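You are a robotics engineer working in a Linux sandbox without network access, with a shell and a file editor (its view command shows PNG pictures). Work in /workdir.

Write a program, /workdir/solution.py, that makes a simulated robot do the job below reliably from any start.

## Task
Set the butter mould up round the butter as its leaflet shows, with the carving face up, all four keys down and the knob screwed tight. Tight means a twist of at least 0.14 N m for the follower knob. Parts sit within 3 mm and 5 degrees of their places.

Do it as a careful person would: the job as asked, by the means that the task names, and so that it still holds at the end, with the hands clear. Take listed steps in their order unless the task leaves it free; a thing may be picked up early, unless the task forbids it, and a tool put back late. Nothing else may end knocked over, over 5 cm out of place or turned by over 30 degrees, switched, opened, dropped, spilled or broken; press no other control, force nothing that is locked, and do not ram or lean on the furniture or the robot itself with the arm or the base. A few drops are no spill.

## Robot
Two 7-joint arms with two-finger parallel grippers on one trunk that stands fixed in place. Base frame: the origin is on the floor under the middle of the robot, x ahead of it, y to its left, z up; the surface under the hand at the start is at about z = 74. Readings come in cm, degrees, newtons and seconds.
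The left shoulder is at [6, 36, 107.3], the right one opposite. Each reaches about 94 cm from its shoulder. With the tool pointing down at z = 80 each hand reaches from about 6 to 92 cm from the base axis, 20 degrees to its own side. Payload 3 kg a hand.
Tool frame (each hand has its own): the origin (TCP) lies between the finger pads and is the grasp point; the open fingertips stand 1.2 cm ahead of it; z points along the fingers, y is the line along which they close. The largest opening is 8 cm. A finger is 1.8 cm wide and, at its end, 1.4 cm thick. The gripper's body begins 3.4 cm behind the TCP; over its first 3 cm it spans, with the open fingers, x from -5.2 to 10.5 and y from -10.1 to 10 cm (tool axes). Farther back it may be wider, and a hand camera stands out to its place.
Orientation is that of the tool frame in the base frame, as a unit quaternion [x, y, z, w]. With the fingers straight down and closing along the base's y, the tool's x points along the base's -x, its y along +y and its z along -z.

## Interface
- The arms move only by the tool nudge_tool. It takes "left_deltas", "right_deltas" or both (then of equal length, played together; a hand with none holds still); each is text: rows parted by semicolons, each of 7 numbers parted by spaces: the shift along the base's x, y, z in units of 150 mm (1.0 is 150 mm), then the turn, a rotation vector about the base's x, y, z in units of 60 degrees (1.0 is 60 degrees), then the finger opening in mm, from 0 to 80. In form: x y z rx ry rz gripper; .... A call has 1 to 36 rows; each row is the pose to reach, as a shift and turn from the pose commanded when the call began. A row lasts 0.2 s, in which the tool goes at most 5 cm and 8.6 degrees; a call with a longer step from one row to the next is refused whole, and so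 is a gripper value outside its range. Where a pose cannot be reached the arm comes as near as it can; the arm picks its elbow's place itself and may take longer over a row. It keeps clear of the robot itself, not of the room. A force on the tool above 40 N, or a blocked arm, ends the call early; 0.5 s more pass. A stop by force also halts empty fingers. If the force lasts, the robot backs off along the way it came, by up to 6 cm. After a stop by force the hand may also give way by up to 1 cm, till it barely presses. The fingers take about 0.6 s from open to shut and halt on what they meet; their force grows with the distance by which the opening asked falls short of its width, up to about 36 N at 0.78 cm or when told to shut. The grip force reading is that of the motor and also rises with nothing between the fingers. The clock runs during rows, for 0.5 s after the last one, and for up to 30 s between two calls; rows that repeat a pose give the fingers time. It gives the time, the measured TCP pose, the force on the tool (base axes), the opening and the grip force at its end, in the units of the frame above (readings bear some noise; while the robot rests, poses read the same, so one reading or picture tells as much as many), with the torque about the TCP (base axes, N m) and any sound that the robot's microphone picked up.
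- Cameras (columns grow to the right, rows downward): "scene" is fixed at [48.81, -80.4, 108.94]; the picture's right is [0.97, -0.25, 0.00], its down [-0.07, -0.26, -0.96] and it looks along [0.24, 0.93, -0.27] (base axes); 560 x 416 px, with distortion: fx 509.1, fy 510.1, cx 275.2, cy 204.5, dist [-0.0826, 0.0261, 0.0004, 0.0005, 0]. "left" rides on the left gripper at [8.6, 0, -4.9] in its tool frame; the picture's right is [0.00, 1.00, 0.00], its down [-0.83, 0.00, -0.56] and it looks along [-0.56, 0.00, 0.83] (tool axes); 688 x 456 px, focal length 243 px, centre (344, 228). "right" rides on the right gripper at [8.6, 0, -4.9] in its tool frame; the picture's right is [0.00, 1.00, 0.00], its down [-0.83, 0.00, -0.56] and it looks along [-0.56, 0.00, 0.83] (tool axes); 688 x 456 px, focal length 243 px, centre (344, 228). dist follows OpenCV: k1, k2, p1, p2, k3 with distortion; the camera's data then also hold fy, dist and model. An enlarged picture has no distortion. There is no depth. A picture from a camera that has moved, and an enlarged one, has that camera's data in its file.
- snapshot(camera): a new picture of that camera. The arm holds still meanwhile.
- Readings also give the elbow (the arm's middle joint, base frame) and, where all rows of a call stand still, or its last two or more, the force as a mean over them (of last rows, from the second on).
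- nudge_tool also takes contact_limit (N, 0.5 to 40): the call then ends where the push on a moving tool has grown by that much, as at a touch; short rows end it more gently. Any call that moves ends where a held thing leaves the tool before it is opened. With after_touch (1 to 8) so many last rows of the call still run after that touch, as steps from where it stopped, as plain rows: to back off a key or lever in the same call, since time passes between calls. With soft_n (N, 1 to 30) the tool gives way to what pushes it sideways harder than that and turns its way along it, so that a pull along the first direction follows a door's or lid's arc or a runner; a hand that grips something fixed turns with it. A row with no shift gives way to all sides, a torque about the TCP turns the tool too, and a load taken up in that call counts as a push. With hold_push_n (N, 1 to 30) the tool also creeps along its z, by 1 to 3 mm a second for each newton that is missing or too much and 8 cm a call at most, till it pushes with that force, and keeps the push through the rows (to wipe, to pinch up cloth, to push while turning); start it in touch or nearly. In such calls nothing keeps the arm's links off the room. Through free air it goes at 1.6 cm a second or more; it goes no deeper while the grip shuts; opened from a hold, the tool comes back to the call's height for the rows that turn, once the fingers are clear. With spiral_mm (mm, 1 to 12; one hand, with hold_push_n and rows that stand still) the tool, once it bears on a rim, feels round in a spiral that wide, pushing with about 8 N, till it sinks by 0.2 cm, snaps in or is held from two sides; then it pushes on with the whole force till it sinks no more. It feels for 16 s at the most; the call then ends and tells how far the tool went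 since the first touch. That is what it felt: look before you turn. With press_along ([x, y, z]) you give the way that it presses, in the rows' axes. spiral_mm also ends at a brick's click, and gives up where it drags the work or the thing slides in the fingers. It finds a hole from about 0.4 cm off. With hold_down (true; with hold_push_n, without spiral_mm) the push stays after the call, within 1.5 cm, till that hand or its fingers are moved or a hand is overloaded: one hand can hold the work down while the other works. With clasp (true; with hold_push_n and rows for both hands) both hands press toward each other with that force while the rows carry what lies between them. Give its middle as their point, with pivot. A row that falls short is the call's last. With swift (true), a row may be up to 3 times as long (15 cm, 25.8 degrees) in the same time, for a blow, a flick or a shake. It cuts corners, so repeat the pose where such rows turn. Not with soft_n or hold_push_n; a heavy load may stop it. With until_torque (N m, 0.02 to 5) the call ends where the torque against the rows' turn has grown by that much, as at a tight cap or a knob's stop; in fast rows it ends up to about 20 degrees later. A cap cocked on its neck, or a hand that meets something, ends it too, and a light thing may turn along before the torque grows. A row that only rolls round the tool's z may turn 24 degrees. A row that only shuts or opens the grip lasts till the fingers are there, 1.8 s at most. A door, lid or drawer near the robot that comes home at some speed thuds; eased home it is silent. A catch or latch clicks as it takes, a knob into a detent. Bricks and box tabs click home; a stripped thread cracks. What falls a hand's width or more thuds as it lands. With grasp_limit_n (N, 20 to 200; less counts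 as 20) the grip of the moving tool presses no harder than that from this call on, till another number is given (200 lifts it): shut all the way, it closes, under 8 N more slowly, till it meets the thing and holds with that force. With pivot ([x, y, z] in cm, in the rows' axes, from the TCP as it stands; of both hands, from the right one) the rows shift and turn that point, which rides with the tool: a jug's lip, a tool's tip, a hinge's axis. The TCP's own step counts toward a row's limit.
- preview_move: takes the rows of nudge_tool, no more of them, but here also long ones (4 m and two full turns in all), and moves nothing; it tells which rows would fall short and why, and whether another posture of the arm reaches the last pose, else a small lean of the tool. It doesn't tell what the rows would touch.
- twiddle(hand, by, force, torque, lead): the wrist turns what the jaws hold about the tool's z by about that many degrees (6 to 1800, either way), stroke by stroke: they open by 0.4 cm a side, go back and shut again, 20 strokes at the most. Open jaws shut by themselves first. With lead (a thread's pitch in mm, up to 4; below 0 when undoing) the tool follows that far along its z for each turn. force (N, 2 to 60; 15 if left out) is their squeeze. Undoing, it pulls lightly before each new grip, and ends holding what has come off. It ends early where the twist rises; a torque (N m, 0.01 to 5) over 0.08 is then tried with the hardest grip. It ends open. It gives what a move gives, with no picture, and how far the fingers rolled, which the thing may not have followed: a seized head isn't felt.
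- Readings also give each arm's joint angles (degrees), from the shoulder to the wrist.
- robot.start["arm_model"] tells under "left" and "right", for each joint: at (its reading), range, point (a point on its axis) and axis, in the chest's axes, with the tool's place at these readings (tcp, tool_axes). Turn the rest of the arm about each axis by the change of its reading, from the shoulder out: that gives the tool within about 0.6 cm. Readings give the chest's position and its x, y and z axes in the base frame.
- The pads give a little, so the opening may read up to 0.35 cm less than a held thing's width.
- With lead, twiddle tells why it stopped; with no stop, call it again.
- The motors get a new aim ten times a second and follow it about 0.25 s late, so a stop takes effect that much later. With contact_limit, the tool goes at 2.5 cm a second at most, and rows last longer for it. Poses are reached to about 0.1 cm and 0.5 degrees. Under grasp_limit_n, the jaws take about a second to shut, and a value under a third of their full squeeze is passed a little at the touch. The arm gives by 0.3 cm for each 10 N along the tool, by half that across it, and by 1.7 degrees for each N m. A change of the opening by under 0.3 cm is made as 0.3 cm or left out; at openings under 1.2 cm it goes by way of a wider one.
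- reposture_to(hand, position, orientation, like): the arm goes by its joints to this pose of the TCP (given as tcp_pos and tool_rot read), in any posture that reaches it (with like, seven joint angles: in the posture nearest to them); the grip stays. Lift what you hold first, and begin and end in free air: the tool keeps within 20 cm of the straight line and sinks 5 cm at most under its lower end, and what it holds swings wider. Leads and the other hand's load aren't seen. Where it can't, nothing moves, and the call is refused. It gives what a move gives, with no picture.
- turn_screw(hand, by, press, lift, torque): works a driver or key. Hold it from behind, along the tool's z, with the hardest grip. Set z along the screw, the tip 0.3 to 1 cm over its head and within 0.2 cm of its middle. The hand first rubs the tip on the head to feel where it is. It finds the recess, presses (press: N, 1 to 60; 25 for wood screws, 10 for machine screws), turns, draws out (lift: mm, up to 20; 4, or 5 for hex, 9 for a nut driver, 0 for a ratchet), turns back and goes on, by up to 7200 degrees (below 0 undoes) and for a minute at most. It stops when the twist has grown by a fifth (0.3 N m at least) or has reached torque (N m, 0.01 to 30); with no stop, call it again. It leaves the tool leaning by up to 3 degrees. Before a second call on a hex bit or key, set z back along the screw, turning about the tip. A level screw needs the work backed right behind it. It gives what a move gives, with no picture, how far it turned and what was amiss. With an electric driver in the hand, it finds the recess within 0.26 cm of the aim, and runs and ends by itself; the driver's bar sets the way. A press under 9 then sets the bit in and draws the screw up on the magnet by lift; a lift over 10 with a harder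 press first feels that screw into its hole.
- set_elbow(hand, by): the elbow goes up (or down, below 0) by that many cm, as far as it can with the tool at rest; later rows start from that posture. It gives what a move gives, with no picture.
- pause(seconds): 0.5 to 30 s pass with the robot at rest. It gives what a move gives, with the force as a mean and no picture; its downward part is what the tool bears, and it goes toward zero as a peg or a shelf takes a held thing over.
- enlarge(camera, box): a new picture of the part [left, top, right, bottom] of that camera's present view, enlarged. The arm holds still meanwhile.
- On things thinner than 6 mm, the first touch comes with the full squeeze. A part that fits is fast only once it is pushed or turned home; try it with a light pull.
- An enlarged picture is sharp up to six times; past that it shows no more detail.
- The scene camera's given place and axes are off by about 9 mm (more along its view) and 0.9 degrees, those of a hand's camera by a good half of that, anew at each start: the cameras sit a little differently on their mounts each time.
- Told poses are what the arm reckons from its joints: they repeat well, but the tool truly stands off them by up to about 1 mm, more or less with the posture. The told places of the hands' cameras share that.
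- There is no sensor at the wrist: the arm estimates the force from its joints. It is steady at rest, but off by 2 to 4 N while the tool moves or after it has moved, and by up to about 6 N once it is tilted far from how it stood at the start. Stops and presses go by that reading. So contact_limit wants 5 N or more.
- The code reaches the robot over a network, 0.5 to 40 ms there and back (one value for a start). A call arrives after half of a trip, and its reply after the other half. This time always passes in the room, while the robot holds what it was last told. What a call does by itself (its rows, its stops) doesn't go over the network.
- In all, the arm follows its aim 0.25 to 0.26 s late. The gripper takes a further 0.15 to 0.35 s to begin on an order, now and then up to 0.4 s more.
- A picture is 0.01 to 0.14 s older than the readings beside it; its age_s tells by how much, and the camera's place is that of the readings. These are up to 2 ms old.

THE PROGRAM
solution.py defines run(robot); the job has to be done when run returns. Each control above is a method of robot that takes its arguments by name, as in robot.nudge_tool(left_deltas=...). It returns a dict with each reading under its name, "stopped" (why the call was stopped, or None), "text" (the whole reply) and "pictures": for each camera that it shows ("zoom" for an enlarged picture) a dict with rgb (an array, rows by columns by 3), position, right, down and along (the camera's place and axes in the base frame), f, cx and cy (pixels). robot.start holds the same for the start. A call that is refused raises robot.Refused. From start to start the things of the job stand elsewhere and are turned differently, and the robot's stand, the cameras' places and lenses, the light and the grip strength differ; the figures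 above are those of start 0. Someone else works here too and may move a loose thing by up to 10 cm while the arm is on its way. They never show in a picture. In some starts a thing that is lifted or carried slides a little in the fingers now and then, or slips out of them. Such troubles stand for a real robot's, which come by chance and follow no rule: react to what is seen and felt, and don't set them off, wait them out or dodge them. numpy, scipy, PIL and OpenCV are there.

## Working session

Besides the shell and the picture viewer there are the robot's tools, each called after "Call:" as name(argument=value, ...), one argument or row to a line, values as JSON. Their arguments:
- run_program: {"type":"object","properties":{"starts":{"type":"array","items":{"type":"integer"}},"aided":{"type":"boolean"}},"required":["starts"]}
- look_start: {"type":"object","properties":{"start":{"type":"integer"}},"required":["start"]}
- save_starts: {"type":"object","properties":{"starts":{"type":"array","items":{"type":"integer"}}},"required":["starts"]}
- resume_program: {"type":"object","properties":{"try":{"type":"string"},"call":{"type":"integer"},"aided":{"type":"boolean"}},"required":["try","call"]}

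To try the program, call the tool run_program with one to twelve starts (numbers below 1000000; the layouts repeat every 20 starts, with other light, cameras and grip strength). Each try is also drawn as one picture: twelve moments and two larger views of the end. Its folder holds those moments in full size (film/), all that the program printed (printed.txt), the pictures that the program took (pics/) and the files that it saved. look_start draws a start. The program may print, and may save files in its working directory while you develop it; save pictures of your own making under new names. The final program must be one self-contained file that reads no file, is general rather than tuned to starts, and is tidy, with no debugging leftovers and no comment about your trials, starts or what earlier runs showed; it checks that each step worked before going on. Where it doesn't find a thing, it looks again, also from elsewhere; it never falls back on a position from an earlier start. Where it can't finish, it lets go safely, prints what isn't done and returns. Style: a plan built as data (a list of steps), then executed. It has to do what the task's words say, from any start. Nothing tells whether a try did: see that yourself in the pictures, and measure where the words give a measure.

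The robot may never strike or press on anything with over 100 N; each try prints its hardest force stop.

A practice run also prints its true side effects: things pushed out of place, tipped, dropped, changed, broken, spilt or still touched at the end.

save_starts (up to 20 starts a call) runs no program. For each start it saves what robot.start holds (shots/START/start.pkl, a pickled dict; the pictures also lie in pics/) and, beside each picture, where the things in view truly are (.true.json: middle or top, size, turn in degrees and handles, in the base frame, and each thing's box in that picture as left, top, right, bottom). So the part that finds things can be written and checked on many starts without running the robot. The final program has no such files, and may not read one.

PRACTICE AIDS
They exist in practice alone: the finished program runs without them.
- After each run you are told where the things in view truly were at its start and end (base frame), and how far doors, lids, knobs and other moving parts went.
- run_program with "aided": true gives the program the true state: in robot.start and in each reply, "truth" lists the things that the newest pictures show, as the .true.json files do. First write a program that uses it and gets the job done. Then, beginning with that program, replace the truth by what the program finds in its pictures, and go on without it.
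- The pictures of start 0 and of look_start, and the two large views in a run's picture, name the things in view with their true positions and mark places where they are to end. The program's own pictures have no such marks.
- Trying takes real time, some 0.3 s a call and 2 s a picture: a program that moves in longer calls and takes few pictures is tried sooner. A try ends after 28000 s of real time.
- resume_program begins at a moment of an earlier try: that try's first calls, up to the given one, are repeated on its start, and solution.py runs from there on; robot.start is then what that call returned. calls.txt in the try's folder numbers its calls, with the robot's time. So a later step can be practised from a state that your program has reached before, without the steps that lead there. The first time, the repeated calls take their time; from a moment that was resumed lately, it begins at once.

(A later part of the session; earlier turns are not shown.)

```bash
cd /workdir; cat src/a_geom.py src/b_parts.py
```

```text
"""Sets up the butter mould: ends, print plate, butter, sides, keys, follower, knob.

Lengths are in cm and angles in degrees unless a name says otherwise. A pose is a 4x4 matrix.
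"""
import collections
import contextlib
import itertools

import cv2
import numpy as np
from scipy.ndimage import maximum_filter
from scipy.spatial import ConvexHull
from scipy.spatial.transform import Rotation

X, Y, Z = np.eye(3)
TABLE = 74.0


# ---------------------------------------------------------------- poses

def rot(axis, degrees):
    return Rotation.from_rotvec(np.radians(degrees) * np.asarray(axis, float)).as_matrix()


def rotvec(R):
    """Rotation vector in degrees."""
    return Rotation.from_matrix(R).as_rotvec(degrees=True)


def pose(p=(0, 0, 0), R=np.eye(3)):
    T = np.eye(4)
    T[:3, :3], T[:3, 3] = R, p
    return T


def flat(x, y, z, yaw=0.0):
    return pose((x, y, z), rot(Z, yaw))


def inv(T):
    return pose(-T[:3, :3].T @ T[:3, 3], T[:3, :3].T)


def apply(T, points):
    return np.asarray(points, float) @ T[:3, :3].T + T[:3, 3]


def shifted(T, by):
    return pose(T[:3, 3] + by, T[:3, :3])


def moved(T, step):
    """T shifted by step[:3] and turned about its own origin by step[3:], in base axes."""
    return pose(T[:3, 3] + step[:3], rot(step[3:], 1.0) @ T[:3, :3])


def step_between(A, B):
    return np.r_[B[:3, 3] - A[:3, 3], rotvec(B[:3, :3] @ A[:3, :3].T)]


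def yaw_of(T):
    return np.degrees(np.arctan2(T[1, 0], T[0, 0]))


def tilt_of(T):
    return np.degrees(np.arccos(np.clip(T[2, 2], -1, 1)))


def unit(v):
    v = np.asarray(v, float)
    return v / np.maximum(np.linalg.norm(v, axis=-1, keepdims=True), 1e-12)


def size(v):
    return float(np.linalg.norm(v))


# ---------------------------------------------------------------- shapes

class Solid:
    """A convex piece, given by points on its hull."""

    def __init__(self, points):
        self.hull = ConvexHull(np.asarray(points, float))
        self.corners = self.hull.points[self.hull.vertices]
        _, first = np.unique(self.hull.equations.round(4) + 0.0, axis=0, return_index=True)
        self.planes = self.hull.equations[first]
        self.centre = (self.corners.min(0) + self.corners.max(0)) / 2
        self.radius = np.linalg.norm(self.corners - self.centre, axis=1).max()

    def distance(self, points):
        """Signed distance; a little too small off edges and corners."""
        return (points @ self.planes[:, :3].T + self.planes[:, 3]).max(-1)

    def edges(self):
        hull = self.hull
        for i, others in enumerate(hull.neighbors):
            for k, j in enumerate(others):
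                n1, n2 = hull.equations[i, :3], hull.equations[j, :3]
                if i < j and n1 @ n2 < 0.9999:
                    a, b = hull.points[np.delete(hull.simplices[i], k)]
                    yield a, b, n1, n2

    def hides(self, eye, points, margin):
        """Which of the points lie behind this piece, grown by the margin, as seen from the eye."""
        rays = points - eye
        reach = np.linalg.norm(rays, axis=1)
        rays = rays / reach[:, None]
        off = self.centre - eye
        near = np.flatnonzero(off @ off - (rays @ off) ** 2 < (self.radius + 2 * margin) ** 2)
        slope = rays[near] @ self.planes[:, :3].T
        slope[np.abs(slope) < 1e-9] = 1e-9
        t = (margin - self.planes[:, :3] @ eye - self.planes[:, 3]) / slope
        enter = np.where(slope < 0, t, 0).max(1)
        leave = np.minimum(np.where(slope > 0, t, 1e9).min(1), reach[near])
        hidden = np.zeros(len(points), bool)
        hidden[near] = leave - enter > 0.06
        return hidden


def span(v):
    return (-v, v) if np.isscalar(v) else v


def corners(x, y, z):
    """Corners of a box; a single number stands for the span from minus to plus it."""
    return np.array(list(itertools.product(span(x), span(y), span(z))), float)


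def box(x, y, z):
    return Solid(corners(x, y, z))


def rounded_box(x, y, z, radius):
    inner = corners(*[(span(v)[0] + radius, span(v)[1] - radius) for v in (x, y, z)])
    ball = unit([d for d in itertools.product((0, 0.58, 1), repeat=3) if max(d) == 1])
    return Solid([c + radius * np.sign(c - inner.mean(0)) * d for c in inner for d in ball])


def circle(radius, z, n=24):
    a = np.arange(n) * 2 * np.pi / n
    return np.c_[radius * np.cos(a), radius * np.sin(a), np.full(n, z)]


def lathe(*profile):
    return Solid(np.vstack([circle(r, z) for r, z in profile]))


class Shape:
    """Convex pieces, and points along the edges that a picture of them can show."""

    def __init__(self, solids, spacing, marks=()):
        self.solids = solids
        self.corners = np.vstack([s.corners for s in solids])
        self.centre = (self.corners.min(0) + self.corners.max(0)) / 2
        self.radius = np.linalg.norm(self.corners - self.centre, axis=1).max()
        self.inner = np.vstack([(s.corners + s.centre) / 2 for s in solids])
        rows = []
        edges = [e for s in solids for e in s.edges()]
        for a, b, n1, n2 in edges:
            rows += [np.r_[p, unit(b - a), n1, n2, w] for p, w in self._along(a, b, spacing)]
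        rows = np.array(rows)
        rows = rows[self._on_crease(rows[:, :3], rows[:, 3:6]) | (np.sum(rows[:, 6:9] * rows[:, 9:12], 1) > 0.82)]
        for loop, normal in marks:
            for a, b in zip(loop, np.roll(loop, -1, 0)):
                rows = np.vstack([rows] + [np.r_[p, unit(b - a), normal, -normal, w] for p, w in self._along(a, b, spacing)])
        rows = rows[np.sort(np.unique(rows[:, :3].round(3) + 0.0, axis=0, return_index=True)[1])]
        self.points, self.tangents, self.n1, self.n2 = rows[:, :12].reshape(-1, 4, 3).transpose(1, 0, 2)
        self.weights = rows[:, 12]
        self.smooth = np.sum(self.n1 * self.n2, 1) > 0.82

    @staticmethod
    def _along(a, b, spacing):
        n = max(1, round(size(b - a) / spacing))
        return [(a + (b - a) * (k + 0.5) / n, min(1.0, size(b - a) / n / spacing)) for k in range(n)]

    def _on_crease(self, points, tangents):
        """False where two pieces join flush, so that no edge shows."""
        u = unit(np.cross(tangents, [0.31, 0.53, 0.79]))
        v = np.cross(tangents, u)
        ring = circle(0.01, 0, 48)
        probes = points[:, None] + ring[:, :1] * u[:, None] + ring[:, 1:2] * v[:, None]
        share = (self.distance(probes) < 1e-6).mean(1)
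        return (np.abs(share - 0.5) > 0.05) & (share < 0.95)

    def distance(self, points):
        return np.min([s.distance(points) for s in self.solids], axis=0)

    def hides(self, eye, points, margin=0.0):
        return np.any([s.hides(eye, points, margin) for s in self.solids], axis=0)

    def outline(self, eye):
        """Indices of the edge points that the eye sees, were nothing else in the way."""
        rays = self.points - eye
        rim = np.sum(rays * self.n1, 1) * np.sum(rays * self.n2, 1) < 0
        index = np.flatnonzero(rim | ~self.smooth)
        return index[~self.hides(eye, self.points[index])]


def clearance(these, those, enough=3.0):
    """The gap between two lists of (shape, pose), up to enough; below zero where they overlap."""
    gap = enough
    for (a, A), (b, B) in itertools.product(these, those):
        if size(apply(A, a.centre) - apply(B, b.centre)) - a.radius - b.radius < gap:
            for first, second, T in ((a, b, inv(B) @ A), (b, a, inv(A) @ B)):
                points = apply(T, first.points)
                points = points[np.linalg.norm(points - second.centre, axis=1) < second.radius + gap]
                gap = min(gap, second.distance(points).min(initial=gap))
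    return gap


def lowest(these):
    return min(apply(T, shape.corners)[:, 2].min() for shape, T in these)


def resting(shape, R, spot):
    """The pose of a shape so turned that has its middle over the spot and its lowest point level with it."""
    return pose(spot - np.r_[(R @ shape.centre)[:2], (shape.corners @ R[2]).min()], R)


# ---------------------------------------------------------------- the parts
# Each has its origin in the middle of its foot and its x along the mould's length.

def sole_shape():
    solids = [box(12, 9.2, (0, 1.8)), box(6.98, 3.01, (1.8, 2.5))]
    for s in (-1, 1):
        solids += [box(12, (3.01 * s, 9.2 * s), (1.8, 2.8)), box((8.82 * s, 12 * s), 3.01, (1.8, 2.8))]
    return Shape(solids, 0.6)


def end_shape():
    solids = [Solid(np.vstack([corners(0.9, 3.0, (0.2, 7.4)), corners(0.7, 2.8, (0, 0.2))]))]
    z = (4.4, 6.2)
    for s in (-1, 1):
        solids += [box(0.9, (3.0 * s, 4.47 * s), z), box((0.42 * s, 0.9 * s), (4.47, 5.31), z),
                   box((0.42 * s, 0.9 * s), (-4.47, -5.31), z),
                   Solid(np.vstack([corners(0.9, (5.31 * s, 6.2 * s), z), corners(0.6, (6.2 * s, 6.6 * s), (4.7, 5.9))]))]
    return Shape(solids, 0.35)


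def side_shape():
    z = (3.3, 5.3)
    solids = [box(10.8, 0.7, (0, z[0])), box(10.8, 0.7, (z[1], 6.4)), box(6.9, 0.7, z)]
    solids += [box((8.9 * s, 10.8 * s), 0.7, z) for s in (-1, 1)]
    return Shape(solids, 0.5)


def key_shape():
    shaft = Solid(np.vstack([corners(0.4, 0.4, (0.25, 2.8)), corners(0.2, 0.2, (0, 0.25))]))
    return Shape([shaft, rounded_box(1.1, 0.4, (2.8, 5.6), 0.12)], 0.25)


def plate_shape():
    def leaf(stalk, tip, width):
        a, b = np.r_[stalk, 1.15], np.r_[tip, 1.15]
        aside = width * unit(np.cross(Z, b - a))
        sides = ((0, 0), (0.3, 0.9), (0.62, 0.95), (1, 0), (0.62, -0.95), (0.3, -0.9))
        return np.array([a + (b - a) * u + aside * v for u, v in sides]), Z

    marks = [leaf(0.35 * d, 2.1 * d, 0.4) for d in circle(1, 0, 8)[:, :2]]
    marks += [leaf((s * x, 0), (s * (x + 1.05), t * 1.03), 0.31)
              for x in (2.45, 3.33, 4.2, 5.08) for s in (-1, 1) for t in (-1, 1)]
    return Shape([box(6.89, 2.9, (0, 1.11))], 0.5, marks)


def butter_shape(width=5.4):
    return Shape([rounded_box(6.5, width / 2, (0, 4.2), 0.4)], 0.5)


def follower_shape():
    stud = lathe((0.3, 2.4), (0.3, 3.2), (0.2, 3.3))
    ridge_foot = corners(5.0, 1.1, (1.06, 1.06))[[0, 2, 6, 4]]
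    return Shape([box(6.85, 2.9, (0, 1.05)), rounded_box(5.0, 1.1, (0.8, 2.4), 0.15), stud], 0.5, [(ridge_foot, Z)])


def knob_shape():
    foot = lathe((1.1, 0), (1.2, 0.1), (1.2, 1.0), (1.02, 1.6))
    head = lathe((1.02, 1.6), (1.72, 2.3), (1.8, 2.5), (1.78, 3.7), (1.6, 4.05), (1.25, 4.25), (0.5, 4.4))
    return Shape([foot, head], 0.3, [(circle(0.48, 0, 12), -Z)])


def leaflet_shape():
    return Shape([Solid(np.vstack([corners(21, (0, 0.3), (0, 0.05)), corners(21, (13.4, 13.7), (26.45, 26.5))]))], 1.0)


UPRIGHT = (np.eye(3), 180)


class Kind:
    """What a sort of thing is like: its shape, the hue that sets a patch of it off, and how it may rest.

    A rest is an orientation, and the range of headings (from that one on) over which it looks different.
    """

    def __init__(self, shape, hue, contrast, patch=None, rests=(UPRIGHT,)):
        self.shape, self.hue, self.contrast, self.rests = shape, hue, contrast, rests
        self.patch = shape.corners if patch is None else patch


KINDS = {
    "sole": Kind(sole_shape(), "red", 0.08),
    "rack": Kind(Shape([box(12.5, 14.5, (0, 1.8))], 0.8), "blue", 0.3),
    "board": Kind(Shape([box(9, 14.5, (0, 1.2))], 0.8), "blue", 0.3),
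    "leaflet": Kind(leaflet_shape(), "white", 0.25, corners(21, (0, 2), (0, 4)), [(rot(Z, -130), 80)]),
    "end": Kind(end_shape(), "red", 0.15, corners(0.9, 3, (0, 7.4)), [UPRIGHT, (rot(Y, 90), 360)]),
    "side": Kind(side_shape(), "red", np.inf, rests=[UPRIGHT, (rot(X, 90), 360)]),
    "key": Kind(key_shape(), "dark", 0.6, corners(1.1, 0.4, (2.8, 5.6)), [UPRIGHT, (rot(X, 90), 360)]),
    "plate": Kind(plate_shape(), "dark", 0.25, corners(6, 1, 1.15 + np.array([0, 0.01]))),
    "butter": Kind(butter_shape(), "yellow", 0.2),
    "follower": Kind(follower_shape(), "red", 0.12, corners(5, 1.1, (1.05, 2.4))),
    "knob": Kind(knob_shape(), "red", 0.15, rests=[(np.eye(3), 1), (rot(X, 85), 360), (rot(X, 180), 1)]),
}

SQUEEZED_BUTTER = butter_shape(5.18)
FITTINGS = ("sole", "rack", "board", "leaflet")

# Where the parts stand in their rack, and where they belong on the sole.
RACK_SLOTS = {"end": [flat(x, -5.5, 0.8) for x in (-3, -9)],
              "side": [flat(0, y, 0.8) for y in (6.5, 12)],
              "key": [flat(x, y, 0.4) for y in (-5, 0) for x in (9.5, 3.5)]}
PLACES = {"end": [flat(x, 0, 1.8) for x in (-7.9, 7.9)],
          "plate": [flat(0, 0, 2.5)],
          "butter": [flat(0, 0, 3.7)],
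          "side": [flat(0, y, 2.8) for y in (-3.72, 3.72)],
          "key": [flat(x, y, 5.2) for x in (-7.9, 7.9) for y in (-4.89, 4.89)],
          "follower": [flat(0, 0, 7.9)],
          "knob": [flat(0, 0, 10.5)]}


class Thing:
    def __init__(self, kind, T):
        self.kind, self.shape, self.T = kind, KINDS[kind].shape, T
        self.riders = []

    def move_to(self, T):
        """The riders, which are the parts that sit in this thing, go along."""
        for rider in self.riders:
            rider.T = T @ inv(self.T) @ rider.T
        self.T = T

    @property
    def p(self):
        return self.T[:3, 3]

    @property
    def centre(self):
        return apply(self.T, self.shape.centre)


def bodies(things):
    return [(t.shape, t.T) for t in things]


# ---------------------------------------------------------------- the gripper, in its tool frame

FINGER = Shape([Solid(np.vstack([corners(0.9, (0, 1.5), (-0.7, 0.9)), corners(0.6, (0, 1.5), (0.9, 1.2))])),
                Solid(np.vstack([corners(0.9, (0.9, 1.5), (-0.8, -0.7)), corners(1.1, (1.6, 2.7), (-3.0, -2.5))])),
                box(1.1, (0.2, 2.7), (-3.5, -2.9))], 0.5)
PALM = Shape([box(2.4, 10.2, (-12, -3.4)), box((-5.2, -2.4), 1.8, (-8.8, -4.8)), lathe((5, -26), (5, -10.5))], 0.8)
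CAMERA = Shape([Solid([(x, y, z) for y in (-1.5, 1.5) for x, z in ((9.6, -4.2), (11.5, -7.2), (7.2, -5.8), (3, -11))])], 0.8)


def fingers(tool, gap):
    return [(FINGER, tool @ pose((0, s * gap / 2, 0), rot(Z, 90 - 90 * s))) for s in (1, -1)]


def gripper(tool, gap):
    return fingers(tool, gap) + [(PALM, tool), (CAMERA, tool)]
```

```bash
cd /workdir; cat src/c_vision.py
```

```text
# ---------------------------------------------------------------- seeing

COARSE, FINE = (0.8, 0.5, 0.25, 0.1, 0.05), (0.3, 0.15, 0.08, 0.05)
GAMMA = 2.2


class Mount:
    """How a hand's camera truly sits, as a correction to its told pose (in the camera's axes)."""

    def __init__(self):
        self.error, self.known = np.zeros(6), False


class View:
    """One picture of a hand's camera; the blockers are the robot's own parts that may be in it."""

    def __init__(self, picture, mount, blockers):
        axes = Rotation.from_matrix(np.array([picture[k] for k in ("right", "down", "along")]).T).as_matrix()
        self.told = pose(picture["position"], axes)
        self.f, self.middle = picture["f"], np.array([picture["cx"], picture["cy"]]) - 0.5
        self.rgb = np.asarray(picture["rgb"])[..., :3]
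        self.smooth = cv2.GaussianBlur(self.rgb.astype(np.float32), (0, 0), 0.8)
        self.mount, self.blockers = mount, blockers
        self.error = np.zeros(6)

    @property
    def T(self):
        return self.told @ moved(np.eye(4), self.mount.error + self.error)

    @property
    def eye(self):
        return self.T[:3, 3]

    def project(self, points):
        q = apply(inv(self.T), points)
        return q[..., :2] / np.maximum(q[..., 2:], 0.1) * self.f + self.middle

    def shows(self, points, others=(), margin=4):
        """Which points are in the picture and behind neither the fingers nor the other things."""
        pixels = self.project(points)
        seen = np.all((pixels > margin) & (pixels < np.array(self.rgb.shape[1::-1]) - 1 - margin), axis=1)
        for blockers, grown in ((bodies(others), 0.0), (self.blockers, 0.15)):
            for shape, T in blockers:
                seen[seen] = ~shape.hides(apply(inv(T), self.eye), apply(inv(T), points[seen]), grown)
        return seen

    def edge_points(self, thing, others=()):
        index = thing.shape.outline(apply(inv(thing.T), self.eye))
        return index[self.shows(apply(thing.T, thing.shape.points[index]), [t for t in others if t is not thing])]

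    def across(self, points, tangents):
        """Pixels of edge points, and the unit normals of their edges in the picture."""
        pixels = self.project(points)
        along = unit(self.project(points + 0.01 * tangents) - pixels)
        return pixels, along[..., ::-1] * [-1, 1]

    def edge_strength(self, pixels, normals, reach):
        """Offsets along the normals, how much of an edge lies at each (0 to 1), and how steeply the light changes there."""
        offsets = np.arange(-reach - 1, reach + 1.01, 0.5)
        line = pixels[:, None] + offsets[:, None] * normals[:, None]
        colours = 0
        for aside in (-2.0, 0.0, 2.0):
            at = (line + aside * (normals[:, ::-1] * [1, -1])[:, None]).astype(np.float32)
            colours = colours + cv2.remap(self.smooth, at[..., 0], at[..., 1], cv2.INTER_LINEAR,
                                          borderMode=cv2.BORDER_REPLICATE) / 3
        level = cv2.blur(colours, (13, 1))[:, 1:-1] + 12
        strength = np.linalg.norm(contrast((colours[:, 2:] - colours[:, :-2]) / level), axis=-1)
        return offsets[1:-1], strength, strength * level.mean(-1) * (colours[:, 1:-1].mean(-1) + 1) ** (GAMMA - 1)


def contrast(change):
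    """Relative changes of red, green and blue as one of brightness and two of hue, which count more."""
    return change @ np.array([[0.4, 2.0, 0.0], [0.4, -2.0, -1.0], [0.2, 0.0, 1.0]], np.float32)


def match_edges(view, thing, index, tolerance):
    """For each edge point the likeliest edge of the picture: its pixel, normal and weight."""
    points = apply(thing.T, thing.shape.points[index])
    pixels, normals = view.across(points, thing.shape.tangents[index] @ thing.T[:3, :3].T)
    scale = view.f / np.linalg.norm(points - view.eye, axis=1)
    sigma = np.maximum(tolerance * scale, 1.2)
    offsets, strength, steepness = view.edge_strength(pixels, normals, min(40, np.ceil(2.5 * sigma.max())))
    before, here, after = strength[:, :-2], strength[:, 1:-1], strength[:, 2:]
    merit = (here >= before) * (here > after) * here ** 2 / (here ** 2 + 0.05 ** 2) * here ** 0.25
    merit = merit * np.exp(-0.5 * (offsets[1:-1] / sigma[:, None]) ** 2)
    k = (np.arange(len(index)), merit.argmax(1))
    a, b, c = [np.log(steepness[k[0], k[1] + i] + 1e-9) for i in range(3)]
    offset = offsets[1:-1][k[1]] + np.clip(0.25 * (a - c) / np.minimum(a - 2 * b + c, -1e-9), -1, 1)
    weight = here[k] ** 2 / (here[k] ** 2 + 0.04 ** 2) * (merit[k] > 0.01)
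    return pixels + offset[:, None] * normals, normals, weight * thing.shape.weights[index], sigma


class Prior:
    """What is known of a thing's pose before a fit: its spread along and about the given axes."""

    def __init__(self, T, shift, turn, axes=np.eye(3)):
        self.T = T
        frame = np.kron(np.eye(2), axes)
        self.information = frame @ np.diag(np.r_[np.broadcast_to(shift, 3), np.broadcast_to(turn, 3)] ** -2.0) @ frame.T


def on_table(thing, spread, slack=1.0):
    """The prior of a thing that lies flat on the table; the slack allows for a camera that is not calibrated."""
    return Prior(flat(*thing.p[:2], TABLE, yaw_of(thing.T)), (spread, spread, 0.08 * slack), (0.15 * slack, 0.15 * slack, 8 * spread))


def seated(thing):
    """The prior of a part that stands in its seat, with a little play."""
    return Prior(thing.T, (0.1, 0.1, 0.003), (0.03, 0.03, 0.5))


def fit(views, priors, others=(), tolerances=FINE, calibrate=False):
    """Moves the things (the keys of priors, with their riders) until their edges lie on those of the pictures.

    With several views each may shift by the arm's error; with calibrate the cameras' mounts are fitted too.
    Returns for each thing and rider how many of its visible edge points were found, and their number.
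    """
    carriers = {t: carrier for carrier in priors for t in [carrier] + carrier.riders}
    scene = list(carriers) + [t for t in others if t not in carriers]
    spreads = {v: np.repeat([0.04, 0.06], 3) for v in views if len(views) > 1}
    spreads.update({v.mount: np.repeat([0.5, 0.6], 3) for v in views if calibrate})
    slot = {x: slice(6 * i, 6 * i + 6) for i, x in enumerate(list(priors) + list(spreads))}
    for stage, tolerance in enumerate(tolerances):
        if stage % 2 == 0:
            visible = {(v, t): v.edge_points(t, scene) for v in views for t in carriers}
        for _ in range(2):
            matches = [(v, t, i) + match_edges(v, t, i, tolerance) for (v, t), i in visible.items() if len(i)]
            for _ in range(3):
                support = fit_step(matches, carriers, priors, spreads, slot)
    return support


def fit_step(matches, carriers, priors, spreads, slot):
    H, g = np.zeros((6 * len(slot),) * 2), np.zeros(6 * len(slot))
    support = {t: np.zeros(2) for t in carriers}
    for view, thing, index, pixels, normals, weight, sigma in matches:
        T = view.T
        points = apply(thing.T, thing.shape.points[index])
        q = apply(inv(T), points)
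        miss = np.sum((pixels - view.project(points)) * normals, 1)
        pull = np.c_[normals, -np.sum(normals * q[:, :2], 1) / q[:, 2]] * view.f / q[:, 2:]
        push = pull @ T[:3, :3].T
        J = np.zeros((len(index), len(g)))
        J[:, slot[carriers[thing]]] = np.c_[push, np.radians(np.cross(points - carriers[thing].p, push))]
        for x in (view, view.mount):
            if x in slot:
                J[:, slot[x]] = -np.c_[pull, np.radians(np.cross(q, pull))]
        w = weight / (1 + (miss / (0.6 * sigma)) ** 2) ** 2 / np.maximum(sigma, 1.5) ** 2
        H += J.T @ (J * w[:, None])
        g += J.T @ (w * miss)
        support[thing] += np.sum(weight * (np.abs(miss) < 0.9 * sigma)), thing.shape.weights[index].sum()
    for thing, prior in priors.items():
        H[slot[thing], slot[thing]] += prior.information
        g[slot[thing]] += prior.information @ step_between(thing.T, prior.T)
    for x, spread in spreads.items():
        H[slot[x], slot[x]] += np.diag(spread ** -2.0)
        g[slot[x]] -= x.error / spread ** 2
    step = np.linalg.solve(H, g)
    for thing in priors:
        thing.move_to(moved(thing.T, step[slot[thing]]))
    for x in spreads:
        x.error = x.error + step[slot[x]]
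    return support


def share_found(*supports):
    """The share of the visible edges that were found; too few of them count against it."""
    hits, count = np.sum(supports, axis=0)
    return hits / max(count, 20.0)


def hue_of(rgb, name):
    r, g, b = np.moveaxis(np.log(rgb + 4), -1, 0)
    return {"red": r - g - 0.6 * (g - b), "yellow": g - b - 1.6 * np.maximum(r - g, 0), "dark": -g,
            "blue": np.clip(b - r, -0.3, 0.2), "white": np.minimum(r, b)}[name]


def onto_level(points, eye, z):
    """Where the rays from the eye through the points meet the level z."""
    return eye + (points - eye) * ((z - eye[2]) / np.minimum(points[..., 2:] - eye[2], -0.1))


def patch_probes(kind, T, eye):
    """Points that the eye sees within the thing's coloured patch, and points just around it."""
    patch = apply(T, KINDS[kind].patch)
    ring = onto_level(patch, eye, patch[:, 2].mean())
    ring = ring[ConvexHull(ring[:, :2], qhull_options="QJ").vertices]
    ring = np.vstack([ring, ring[:1]])
    run = np.r_[0, np.cumsum(np.linalg.norm(np.diff(ring, axis=0), axis=1))]
    ring = np.array([np.interp(np.linspace(0, run[-1], 16, endpoint=False), run, c) for c in ring.T]).T
    outward = unit(np.cross(np.roll(ring, -1, 0) - np.roll(ring, 1, 0), Z))
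    return ring + (ring.mean(0) - ring) * np.tile([0.3, 0.6], 8)[:, None], ring + 0.8 * outward


def hue_merit(view, thing):
    """From -1 to 1: how well the thing's hue stands out from what lies around it; None where too little of it shows."""
    kind, levels = KINDS[thing.kind], []
    for points in patch_probes(thing.kind, thing.T, view.eye):
        u, v = view.project(points[view.shows(points)]).round().astype(int).T
        if len(u) < 4:
            return None
        levels.append(hue_of(view.smooth[v, u], kind.hue).mean())
    return float(np.clip((levels[0] - levels[1]) / kind.contrast, -1, 1))


class Overhead:
    """A view redrawn as a map of a part of the table, in which a shape can be slid about."""

    CELL, STRIDE, MARGIN, DIRECTIONS = 0.2, 0.4, 16.0, 12

    def __init__(self, view, middle, reach, known):
        self.view, self.eye, self.middle = view, view.eye, np.r_[middle[:2], TABLE]
        self.shifts = [np.arange(-r, r + 0.01, self.STRIDE) for r in reach]
        self.half = np.add(reach, self.MARGIN)
        xs, ys = [np.arange(-half, half, self.CELL) for half in self.half]
        grid = self.middle + xs[:, None, None] * X + ys[None, :, None] * Y
        pixels = view.project(grid).astype(np.float32)
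        detail = max(0.8, 0.4 * self.CELL * view.f / size(self.middle - self.eye))
        picture = cv2.GaussianBlur(view.rgb.astype(np.float32), (0, 0), detail)
        self.rgb = cv2.remap(picture, pixels[..., 0], pixels[..., 1], cv2.INTER_LINEAR, borderMode=cv2.BORDER_REPLICATE)
        coarse = grid[::3, ::3]
        seen = view.shows(coarse.reshape(-1, 3)).reshape(coarse.shape[:2])
        self.seen = seen.repeat(3, 0).repeat(3, 1)[:len(xs), :len(ys)]
        level = cv2.blur(self.rgb, (5, 5)) + 12
        dx, dy = [contrast(np.gradient(self.rgb, axis=k) / level) for k in (0, 1)]
        angles = np.arange(self.DIRECTIONS) * np.pi / self.DIRECTIONS
        change = np.array([np.linalg.norm(dx * float(np.cos(a)) + dy * float(np.sin(a)), axis=-1) for a in angles])
        change = np.maximum(change - 1.5 * np.roll(change, self.DIRECTIONS // 2, 0), 0)
        edges = np.array([cv2.blur(cv2.dilate(c / (c + 0.05), np.ones((3, 3))), (3, 3)) for c in change])
        self.edges = np.where(self.seen & ~self.explained(known), edges, 0.2).astype(np.float32)

    def cells(self, points, k, shifts):
        """The map's rows (k = 0) or columns in which the points show, for each of their shifts along that axis."""
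        scale = (TABLE - self.eye[2]) / np.minimum(points[:, 2:] - self.eye[2], -0.1)
        at = self.eye[k] + (points[:, k:k + 1] + shifts - self.eye[k]) * scale - self.middle[k] + self.half[k]
        return np.clip(at / self.CELL + 0.5, 0, self.seen.shape[k] - 1).astype(int)

    def directions(self, points, tangents):
        along = onto_level(points + 0.01 * tangents, self.eye, 0) - onto_level(points, self.eye, 0)
        return np.round(np.arctan2(along[:, 0], -along[:, 1]) * self.DIRECTIONS / np.pi).astype(int) % self.DIRECTIONS

    def explained(self, known):
        """For each direction, the cells that hold an edge of a known thing."""
        taken = np.zeros((self.DIRECTIONS,) + self.seen.shape, bool)
        for thing in known:
            index = self.view.edge_points(thing, known)
            points = apply(thing.T, thing.shape.points[index])
            direction = self.directions(points, thing.shape.tangents[index] @ thing.T[:3, :3].T)
            taken[direction, self.cells(points, 0, 0)[:, 0], self.cells(points, 1, 0)[:, 0]] = True
        return maximum_filter(taken, (3, 5, 5), mode=("wrap", "nearest", "nearest"))

    def gather(self, maps, which, points):
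        """The mean of the maps at the points, for every shift of the points."""
        rows, columns = [self.cells(points, k, self.shifts[k]) for k in (0, 1)]
        return sum(maps[w][a][:, b] for w, a, b in zip(which, rows, columns)) / len(points)

    def candidates(self, name, rests):
        """Yields a score and a pose for the best places of that kind of thing, lying on the table."""
        kind, shape = KINDS[name], KINDS[name].shape
        hue = hue_of(self.rgb, kind.hue)
        hue = np.where(self.seen, hue, np.median(hue))[None]
        for rest, headings in rests:
            poses, best, which = [], -np.inf, 0
            for yaw in np.arange(0, headings, np.clip(45 / shape.radius, 3, 15)):
                R = rot(Z, yaw) @ rest
                T = resting(shape, R, self.middle)
                index = shape.outline(apply(inv(T), self.eye))
                share = np.cumsum(shape.weights[index] * np.where(apply(T, shape.points[index])[:, 2] < TABLE + 10, 1, 0.01))
                index = index[np.searchsorted(share, np.linspace(0, share[-1], 70, endpoint=False))]
                points = apply(T, shape.points[index])
                inside, around = [self.gather(hue, [0] * 16, p) for p in patch_probes(name, T, self.eye)]
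                score = self.gather(self.edges, self.directions(points, shape.tangents[index] @ R.T), points)
                score += 0.25 * np.clip((inside - around) / kind.contrast, -1, 1)
                best, which = np.maximum(score, best), np.where(score > best, len(poses), which)
                poses.append(T)
            for i, j in np.argwhere(best == maximum_filter(best, 5)):
                yield best[i, j], shifted(poses[which[i, j]], (self.shifts[0][i], self.shifts[1][j], 0))


def raised_onto(thing, eye, others):
    """The pose of a thing on the table, moved toward the eye until it lies on whatever stands there."""
    shifts = np.arange(10, -0.1, -0.2)[:, None] * (eye - thing.centre) / (eye[2] - thing.centre[2])
    feet = np.r_[thing.centre[:2], TABLE - 0.01] + shifts
    inside = np.any([feet[:, 2] < TABLE] + [t.shape.distance(apply(inv(t.T), feet)) < 0 for t in others], axis=0)
    return shifted(thing.T, shifts[inside.argmax()])


def settle(views, thing, others):
    """Fits a roughly placed thing; returns how sure it is that it lies there (about 0 to 1)."""
    slack = 1.0 if views[0].mount.known else 8.0
    prior = on_table(thing, 1.5, slack) if thing.kind in FITTINGS else Prior(thing.T, (1.5, 1.5, 0.8), (8, 8, 15))
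    share = share_found(*fit(views, {thing: prior}, others, COARSE).values())
    merits = [merit for merit in (hue_merit(v, thing) for v in views) if merit is not None]
    hue = np.mean(merits or 0.0) if np.isfinite(KINDS[thing.kind].contrast) else 0.7
    inner = apply(thing.T, thing.shape.inner)
    clash = np.any([inner[:, 2] < TABLE] + [t.shape.distance(apply(inv(t.T), inner)) < 0 for t in others if t is not thing], axis=0)
    return 0.75 * share + 0.25 * hue - 0.5 * max(0.0, clash.mean() - 0.3)


def refine(views, thing, others):
    """Like settle, but where the fit stays poor it begins again from a little aside."""
    start, results = thing.T, []
    toward_eye = unit(views[0].eye - thing.centre)
    for aside in [0 * X] + [s * 0.8 * d for d in (X, Y, toward_eye, 2 * toward_eye) for s in (-1, 1)]:
        thing.move_to(shifted(start, aside))
        results.append((settle(views, thing, others), thing.T))
        if results[-1][0] > 0.82:
            break
    sureness, T = max(results, key=lambda result: result[0])
    thing.move_to(T)
    return sureness


def search(view, name, middle, reach, others, rests=None, tries=8):
    """The likeliest things of that kind within reach (along x and y) of the middle, each with how sure it is."""
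    found = Overhead(view, middle, reach, others).candidates(name, rests or KINDS[name].rests)
    results, twins = [], [t for t in others if t.kind == name]
    for _, T in sorted(found, key=lambda candidate: -candidate[0])[:tries]:
        thing = Thing(name, T)
        if name not in FITTINGS:
            thing.T = raised_onto(thing, view.eye, others)
        sureness = settle([view], thing, others)
        if all(size(thing.centre - t.centre) > 1 for t in twins):
            results.append((sureness, thing))
    return sorted(results, key=lambda result: -result[0])
```

```bash
cd /workdir; cat src/d_arm.py src/e_grasp.py
```

```text
# ---------------------------------------------------------------- the arms

DOWN = np.diag([-1.0, 1.0, -1.0])
LENS = pose((8.6, 0, -4.9), rot(Y, -34.22) @ rot(Z, 90))
UPPER_ARM, FOREARM, FOREARM_DROOP, WRIST_BACK, WRIST_ASIDE = 32.66, 39.28, 12.1, 20.7, 8.8
SOFT_N_PER_CM = 13.0
ROW_UNITS = np.repeat([15.0, 60.0], 3)


class Trouble(Exception):
    """Something did not go as planned."""


def square_to(v, axis):
    return unit(v - (v @ axis) * axis)


def lean_and_yaw(T):
    """The tool's orientation as a yaw of the downward tool and then a lean (a rotation vector)."""
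    lean = unit(np.cross(-Z, T[:3, 2])) * np.degrees(np.arccos(np.clip(-T[2, 2], -1, 1)))
    return lean, yaw_of(rot(lean, -1.0) @ T[:3, :3] @ DOWN)


def tool_at(p, yaw=0.0, lean=(0, 0, 0)):
    return pose(p, rot(lean, 1.0) @ rot(Z, yaw) @ DOWN)


def backed(T, by):
    return shifted(T, -by * T[:3, 2])


class Hand:
    def __init__(self, robot, name, readings):
        self.robot, self.name, self.readings = robot, name, readings
        self.side = 1 if name == "left" else -1
        chest = pose(readings["chest position"], np.transpose(readings["chest axes"]))
        self.shoulder = apply(chest, readings["arm_model"][name]["point"][0])
        self.parking = tool_at((52, 44 * self.side, TABLE + 32))
        self.reading_error = np.zeros(6)
        self.aim, self.opening = self.tool, min(self.gap, 8.0)
        self.mount = Mount()
        self.held, self.hold, self.width = None, None, 0.0

    @property
    def tool(self):
        R = Rotation.from_quat(self.readings[self.name + "_tool_rot"]).as_matrix()
        return moved(pose(self.readings[self.name + "_tcp_pos"], R), self.reading_error)

    @property
    def gap(self):
        return self.readings[self.name + "_finger_gap"]

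    @property
    def force(self):
        return np.array(self.readings[self.name + "_ft_force"])

    @property
    def has_lost_hold(self):
        return self.gap < max(self.width - 0.7, self.width / 2) or self.readings[self.name + "_grip_force"] < 1.0

    @property
    def is_parked(self):
        return size(step_between(self.aim, self.parking)) < 2

    def bodies(self, T):
        return gripper(T, self.opening) + ([(self.held.shape, T @ self.hold)] if self.held else [])

    def posture(self, T):
        """With the elbow up: the wrist's distance from the shoulder, and the angles of the last three joints."""
        z = T[:3, 2]
        flange = T[:3, 3] - WRIST_BACK * z - self.shoulder
        back = square_to(-flange, z)
        for _ in range(3):
            wrist = flange + WRIST_ASIDE * back
            stretch = size(wrist)
            dip = np.arccos(min(1.0, (FOREARM ** 2 + stretch ** 2 - UPPER_ARM ** 2) / (2 * FOREARM * stretch)))
            dip += np.radians(FOREARM_DROOP)
            forearm = np.cos(dip) * wrist / stretch - np.sin(dip) * square_to(Z, wrist / stretch)
            back = square_to(-forearm, z)
        twist = self.side * np.degrees(np.arctan2(back @ T[:3, 1], back @ T[:3, 0]))
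        roll, bend = np.degrees(np.arccos(np.clip([square_to(z, forearm) @ square_to(-Z, forearm), forearm @ z], -1, 1)))
        return stretch, roll, bend, (twist + 225) % 360 - 225

    def reaches(self, T, spare=0.0):
        stretch, roll, bend, twist = self.posture(T)
        return 30 < stretch < 71.2 - spare and roll < min(70 + bend / 2, 3 * bend) and 15 < bend < 150 and -188 < twist < 98

    def take_in(self, reply):
        self.readings.update(reply)
        if self.held:
            self.held.move_to(self.tool @ self.hold)
        return reply

    def follow(self, poses, **options):
        """Goes through the poses, one a row; returns why it was stopped, or None."""
        while poses:
            count = 1
            while count < min(len(poses), 36) and size(step_between(self.aim, poses[count])[3:]) < 170:
                count += 1
            rows = [np.r_[step_between(self.aim, T) / ROW_UNITS, 10 * self.opening] for T in poses[:count]]
            text = "; ".join(" ".join(f"{v:.5f}" for v in row) for row in rows)
            stopped = self.take_in(self.robot.nudge_tool(**{self.name + "_deltas": text}, **options))["stopped"]
            self.aim = self.tool if stopped else poses[count - 1]
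            if stopped:
                return stopped
            poses = poses[count:]
        return None

    def route(self, stations, pace):
        return [T for A, B in zip((self.aim,) + stations, stations) for T in self.way(A, B, pace)]

    def way(self, A, B, pace=4.0):
        """Poses from A to B along a straight line, turning the way that the last joint allows."""
        (lean_a, yaw_a), (lean_b, yaw_b) = lean_and_yaw(A), lean_and_yaw(B)
        twist = self.side * (self.posture(B)[3] - self.posture(A)[3])
        turn = yaw_b - yaw_a + 360 * round((twist - yaw_b + yaw_a) / 360)
        count = int(max(size(B[:3, 3] - A[:3, 3]) / pace, (abs(turn) + size(lean_b - lean_a)) / min(8.0, 5 * pace))) + 1
        return [tool_at(A[:3, 3] + u * (B[:3, 3] - A[:3, 3]), yaw_a + u * turn, lean_a + u * (lean_b - lean_a))
                for u in np.arange(1, count + 1) / count]

    def feel(self, *stations, limit=8.0, pace=0.5):
        """Goes slowly by way of the stations and stops at a touch; returns whether it was stopped."""
        return self.follow(self.route(stations, pace), contact_limit=limit) is not None

    def reach_in(self, *stations):
        """Feels its way to the last station, trying once more after a touch; returns whether it got there."""
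        if self.feel(*stations):
            self.feel(stations[-1])
        return size((self.tool - stations[-1])[:3, 3]) < 0.3

    def go(self, *stations, pace=4.0):
        """Goes through free air by way of the stations."""
        for _ in range(3):
            stopped = self.follow(self.route(stations, pace))
            if stopped:
                raise Trouble(f"the {self.name} hand {stopped}")
            miss = step_between(self.tool, stations[-1])
            if size(miss[:3]) < 0.2 and size(miss[3:]) < 1.0:
                return
            self.aim, stations = self.tool, stations[-1:]
        raise Trouble(f"the {self.name} hand did not get where it was sent")

    def unwind(self):
        """Goes to the parking place by the joints, in a posture like that of the start."""
        self.take_in(self.robot.reposture_to(hand=self.name, position=self.parking[:3, 3].tolist(),
                                             orientation=Rotation.from_matrix(self.parking[:3, :3]).as_quat().tolist(),
                                             like=self.robot.start[self.name + "_joint angles"]))
        self.aim = self.tool

    def grip(self, opening):
        self.opening = float(np.clip(opening, 0, 8))
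        self.follow([self.aim])

    def open_if_empty(self):
        if not self.held:
            self.opening = 8.0

    def grip_gently(self, width, force):
        """Shuts step by step on something soft until it is held with about that force."""
        opening = width - 0.12
        while opening > width - 2.0:
            self.grip(opening)
            lack = force - self.readings[self.name + "_grip_force"]
            if lack < 1.0:
                return
            if lack < 0.3 * SOFT_N_PER_CM:
                self.grip(opening + 0.35)
            opening -= min(0.3, lack / SOFT_N_PER_CM)

    def window(self, points):
        """The part of the camera's picture that holds the points; None where that is nearly all of it."""
        wide = self.robot.start["pictures"][self.name]
        q = apply(inv(self.tool @ LENS), points)
        pixels = q[:, :2] / np.maximum(q[:, 2:], 0.1) * wide["f"] + [wide["cx"], wide["cy"]]
        frame = np.array(np.shape(wide["rgb"])[1::-1])
        low, high = np.clip(pixels.min(0) - 20, 0, frame), np.clip(pixels.max(0) + 20, 0, frame)
        share = max(0.25, ((high - low) / frame).max())
        corner = np.clip((low + high - share * frame) / 2, 0, (1 - share) * frame)
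        return [int(v) for v in np.r_[corner, corner + share * frame]] if share < 0.8 else None

    def view(self, other, points=None):
        """A picture of this hand's camera, enlarged round the points if any are given.

        From then on the tool's pose is reckoned as the camera's is, so that it agrees with what is seen.
        """
        window = points is not None and self.window(points)
        if window:
            picture = self.robot.enlarge(camera=self.name, box=window)["pictures"]["zoom"]
        else:
            picture = self.robot.snapshot(camera=self.name)["pictures"][self.name]
        view = View(picture, self.mount, fingers(self.tool, self.gap) + gripper(other.tool, other.gap))
        self.aim = view.told @ inv(LENS)
        self.reading_error += step_between(self.tool, self.aim)
        self.take_in({})
        return view


def viewpoint(target, distance, heading, slant=22.0):
    """The tool pose whose camera sees the target clear of the fingers, its line of sight slanting toward the heading."""
    R = rot(Z, heading) @ rot(Y, -slant) @ rot(Z, 90) @ rot(X, 180)
    return pose(target - distance * R[:, 2], R @ rot(X, -12)) @ inv(LENS)


# ---------------------------------------------------------------- choosing grasps

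ROUND = circle(1, 0, 12)[:6]

# Where a part can be pinched: the TCP's deepest place, the closing axis, the width and a cost.
# It is fitted with one of the first sort; those of the second only serve to pick it up when it lies otherwise.
PINCHES = {
    "end": ([((0, 0, 6.5), X, 1.8, 0)],
            [((0, 0, 2.4), Y, 6.0, 0), ((0, 0, 3.7), Z, 7.4, 2), ((0, 0, 1.8), X, 1.8, 1)]),
    "side": ([((x, 0, 5.55), Y, 1.4, abs(x)) for x in (0, -2, 2)],
             [((x, 0, 3.2), Z, 6.4, abs(x) / 4) for x in (0, -4.5, 4.5)] + [((x, 0, 1.0), Y, 1.4, 1) for x in (-3, 3)]),
    "key": ([((0, 0, 4.45), X, 2.2, 0), ((0, 0, 4.45), Y, 0.8, 2)],
            [((0, 0, 1.6), X, 0.8, 0), ((0, 0, 1.6), Y, 0.8, 0)]),
    "plate": ([((x, 0, 1.68), Y, 5.8, abs(x) / 2) for x in np.arange(-4.0, 4.1)],
              [((x, 0, 0.55), Y, 5.8, abs(x) / 4) for x in (0, -3, 3, -5.7, 5.7)] + [((x, 0, 0.6), Z, 1.2, 0) for x in (-3, 3)]),
    "butter": ([((x, 0, 2.3), Y, 5.4, 2 * abs(x)) for x in (0, -1, 1)],
               [((0, 0, 2.1), Z, 4.2, 0)] + [((x, 0, z), Y, 5.4, 2 * abs(x)) for x in (0, -1, 1, -2, 2) for z in (1.6, 2.6)]),
    "follower": ([((x, 0, 2.5), Y, 2.2, abs(x)) for x in (0, -2, 2)],
                 [((x, 0, 0.6), Y, 5.8, 0) for x in (0, -3, 3)]),
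    "knob": ([((0, 0, 3.3), across, 3.6, 0) for across in ROUND],
             [((0, 0, 0.6), across, 2.4, 0) for across in ROUND]),
}
HALF_TURN = [flat(0, 0, 0, yaw) for yaw in (0, 180)]
SYMMETRIES = {kind: HALF_TURN for kind in PINCHES}
SYMMETRIES["knob"] = [flat(0, 0, 0, yaw) for yaw in range(0, 360, 30)]
APPROACH = 4.5


class Grasp:
    """The tool's pose in a part's frame.

    Where the arm cannot come in square, the pads are slanted by a roll till the part comes free and turns square to them.
    """

    def __init__(self, T, width, cost, roll=0.0):
        self.T, self.width, self.cost, self.roll = T, width, cost, roll
        self.aside, self.span, self.opening = 0.0, width, None

    def tool(self, part_pose):
        return part_pose @ self.T @ pose(R=rot(X, self.roll)) @ pose(self.aside * Y)

    def centre_on(self, part):
        """Centres the pads on what lies between them; returns whether both get enough of a bearing."""
        depths, across = np.meshgrid(np.arange(1.2, -1.0, -0.15), np.arange(-4.0, 4.01, 0.05), indexing="ij")
        inside = part.shape.distance(apply(self.tool(np.eye(4)), np.stack([0 * across, across, depths], -1))) < 0
        sides = [np.where(inside, s * across, -9).max(1) for s in (1, -1)]
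        if self.roll:
            self.aside, self.span = (sides[0].max() - sides[1].max()) / 2, sides[0].max() + sides[1].max()
        bearing = min(0.15 * np.sum(side > max(side.max() - 0.6, self.width / 2 - 0.9)) for side in sides)
        return bearing > (1.1 if part.kind == "butter" else 0.5)


def grasps(kind, for_fitting):
    pitches = range(-180, 180, 15) if not for_fitting else (0,) if kind == "knob" else range(-30, 31, 10)
    backs = (0, 0.12) if kind == "plate" and for_fitting else (0, 0.5, 0.95)
    for point, across, width, cost in PINCHES[kind][0 if for_fitting else 1]:
        along = Y if across is Z else -Z
        for closing, pitch, back in itertools.product((across, -across), pitches, backs):
            R = np.c_[np.cross(closing, along), closing, along] @ rot(Y, pitch)
            yield Grasp(backed(pose(point, R), back), width, cost + 2 * back + for_fitting * abs(pitch) / 8)


def room_for(tool, gap, obstacles):
    """The gap between the gripper and the obstacles or the table; its body needs more than its fingers."""
    hand = gripper(tool, gap)
    return min(min(lowest(some) - TABLE, clearance(some, obstacles, 1.0)) - more for some, more in ((hand[:2], 0), (hand[2:], 0.3)))


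def opening_for(grasp, part_pose, part, obstacles):
    """The widest of a few openings with which the hand can come in, or None."""
    tool = grasp.tool(part_pose)
    if clearance(gripper(grasp.T, grasp.width + 0.3), [(part.shape, np.eye(4))], 1.0) < 0.1:
        return None
    for spare in (2.4, 1.5, 0.8):
        opening = min(8.0, grasp.span + spare)
        if all(room_for(backed(tool, by), opening, obstacles + [(part.shape, part_pose)]) > 0.15 for by in (0, 1.5, APPROACH)):
            return opening
    return None


class Target:
    """A part's place on its base, and the stations (shifts from that place) through which it goes home."""

    def __init__(self, base, place, stations):
        self.base, self.place, self.stations = base, place, stations

    def pose(self, shift=(0, 0, 0)):
        return self.base.T @ shifted(self.place, shift)

    def way_out(self, part):
        """The shift that draws a part back along the last stretch of its way home; none if it is not on that stretch."""
        here = apply(inv(self.base.T), part.p) - self.place[:3, 3]
        outward = unit(self.stations[-2] - self.stations[-1])
        left = (self.stations[-2] - here) @ outward
        on_it = left > 0 and size(np.cross(here, outward)) < 0.6 and here @ outward > -0.6
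        return self.base.T[:3, :3] @ outward * left * on_it

    def turned_for(self, hand, part, grasp, obstacles, room=0.1):
        """This target with the part turned so that the hand can fit it with that grasp, or None."""
        options = []
        for symmetry in SYMMETRIES[part.kind]:
            target = Target(self.base, self.place @ symmetry, self.stations)
            tools = [target.pose(shift) @ grasp.T for shift in [(0, 0, 0), 12 * Z] + self.stations[:-1]]
            if all(hand.reaches(tool) for tool in tools):
                camera_outside = size((apply(tools[0], LENS[:3, 3]) - self.base.p)[:2])
                options.append((abs(hand.posture(tools[0])[3] + 45) / 100 - camera_outside / 4, tools, target))
        for _, tools, target in sorted(options, key=lambda option: option[0]):
            if all(room_for(tool, grasp.width + 0.6, obstacles) > room for tool in tools):
                return target
        return None


def picks(hands, part, obstacles, choices, wanted):
    """Yields each hand and grasp that can take the part where it lies and is wanted, the best first."""
    options, unwanted = [], set()
    for grasp, roll in itertools.product(choices, range(-28, 29, 4)):
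        lean = np.degrees(np.arccos(np.clip(-(part.T[2, :3] @ grasp.T[:3, :3] @ (0, -np.sin(np.radians(roll)), np.cos(np.radians(roll)))), -1, 1)))
        if lean < 62:
            cost = grasp.cost + abs(roll) / 3 + lean / 20
            options += [(cost + size(part.p - hand.shoulder) / 5, hand, grasp, roll) for hand in hands]
    for _, hand, square, roll in sorted(options, key=lambda option: option[0]):
        grasp = Grasp(square.T, square.width, square.cost, roll)
        if (hand, square) not in unwanted and hand.reaches(grasp.tool(part.T), -0.7) and grasp.centre_on(part):
            tool = grasp.tool(part.T)
            if hand.reaches(tool) and hand.reaches(shifted(tool, 10 * Z)):
                grasp.opening = opening_for(grasp, part.T, part, obstacles)
            if grasp.opening and wanted(hand, grasp):
                yield hand, grasp
            elif grasp.opening:
                unwanted.add((hand, square))


def hooks(hands, part, others):
    """Yields a hand, an opening and the tool's stations for sliding the part toward that hand, fingertips behind it."""
    hand, obstacles = min(hands, key=lambda hand: size(part.p - hand.shoulder)), bodies(others)
    inward = square_to(hand.shoulder - part.p, Z)
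    way = max((square_to(s * axis, Z) for axis in part.T[:3, :3].T for s in (1, -1) if abs(axis[2]) < 0.6), key=inward.dot)
    yaw = np.degrees(np.arctan2(-way[1], -way[0]))
    points = apply(part.T, part.shape.corners) - part.centre
    ahead = points @ way
    front_foot = part.centre[2] + points[ahead > 0, 2].min()
    back_top = points[ahead < ahead.min() + 0.5, 2].max()
    opening = np.clip(0.45 * np.ptp(points @ np.cross(way, Z)) - 1.5, 0, 6)
    steps = [t for t in others if t.kind in FITTINGS and apply(t.T, t.shape.corners)[:, 2].max() < front_foot + 0.2]
    rise = max(0.0, min(front_foot, TABLE + 1.3) - lowest(bodies([part]))) * Z
    walls = bodies([t for t in others if t not in steps])
    room = min(0.3, clearance(bodies([part]), walls) - 0.05)
    for length in (9.0, 7.0, 5.0):
        if any(clearance([(part.shape, shifted(part.T, d * way))], walls) < room for d in np.arange(1.0, length + 1)):
            continue
        for lean, depth in itertools.product(range(0, 33, 4), (1.0, 0.6, 0.2, -0.2, -0.5)):
            at_edge = tool_at(part.centre + ahead.min() * way + (back_top - depth) * Z, yaw, lean * np.cross(Z, way))
            behind = (shifted(at_edge, -d * way) for d in np.arange(0.6, 3.0, 0.15))
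            tool = next((T for T in behind if clearance(fingers(T, opening), bodies([part])) > 0.3), at_edge)
            tools = [tool_at(tool[:3, 3] + d * way + rise * (d > 1), yaw, max(0.0, lean - 2.5 * d) * np.cross(Z, way))
                     for d in (0.0, 0.5, 3.5, length)]
            if (all(hand.reaches(T) and room_for(T, opening, obstacles) > 0.15 for T in tools + [backed(tool, APPROACH)])
                    and room_for(shifted(tool, 0.4 * way), opening, bodies([part])) > -0.2):
                yield hand, opening, tools


def spot_for(hand, part, hold, obstacles):
    """A pose on the bare table in front of the robot at which the hand can lay the part down, or None."""
    rests = [R @ S[:3, :3] for R, _ in KINDS[part.kind].rests for S in SYMMETRIES[part.kind]]
    rests = sorted(rests, key=lambda R: (R @ hold[:3, :3].T)[2, 2])[:3] + [DOWN @ hold[:3, :3]]
    spots = [(x, y, TABLE) for x in range(44, 70, 4) for y in range(-40, 41, 4)]
    spots.sort(key=lambda spot: size(np.subtract(spot[:2], (50, 16 * hand.side))))
    for rest, spot in itertools.product(rests, spots):
        for yaw in range(0, 360, 45):
            T = resting(part.shape, rot(Z, yaw) @ rest, np.array(spot))
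            tool = T @ inv(hold)
            if lowest(gripper(tool, hand.width + 1)) < TABLE + 0.1:
                break
            if (hand.reaches(tool, 3) and hand.reaches(shifted(tool, 12 * Z), 3) and clearance([(part.shape, T)], obstacles, 5) > 4
                    and clearance(gripper(tool, 8), obstacles) > 1):
                return T
    return None


def meeting_pose(giver, given, taker, taken):
    """A pose in mid-air at which both hands can hold the part, each coming from its own side; or None."""
    apart = unit((taken.T - given.T)[:3, 2]) * giver.side
    mean = (taken.T + given.T)[:3, 2]
    down = square_to(mean + 0.01 * given.T[:3, 0], apart)
    for lean in (20, 0, 40, 60, 90, 120, 150, 180, 210, 240, 270, 300, 330):
        for yaw in (0, -20, 20):
            R = rot(Z, yaw) @ rot(Y, -lean) @ DOWN @ np.array([np.cross(apart, down), apart, down])
            T = pose(np.array([58, 0, TABLE + 27]) - R @ taken.T[:3, 3], R)
            tools = ((giver, T @ given.T), (taker, T @ taken.T), (taker, backed(T @ taken.T, 10)))
            if all(hand.reaches(tool) and tool[2, 2] < 0.1 for hand, tool in tools):
                return T
    return None


def hands_apart(one, other):
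    """Whether two grippers keep clear of each other; their bodies need more room than their fingers."""
    return clearance(one[2:], other[2:], 1.0) > 0.8 and clearance(one, other, 0.4) > 0.3


def handover(giver, given, taker, part, target, obstacles):
    """The taker's grasp and the meeting pose for passing the part on so that it can be fitted, or None."""
    for taken in sorted(grasps(part.kind, True), key=lambda grasp: grasp.cost):
        taken.opening = min(8.0, taken.width + 1.8)
        moments = ((given.width, taken.opening, 0), (given.width, taken.opening, 3), (given.width, taken.width, 0),
                   (given.width + 1.0, taken.width, 0))
        if (taken.T[:3, 2] @ given.T[:3, 2] < 0.3 and taken.centre_on(part)
                and all(hands_apart(gripper(given.T, a), gripper(backed(taken.T, back), b)) for a, b, back in moments)):
            meeting = meeting_pose(giver, given, taker, taken)
            if meeting is not None and target.turned_for(taker, part, taken, obstacles):
                return taken, meeting
    return None
```

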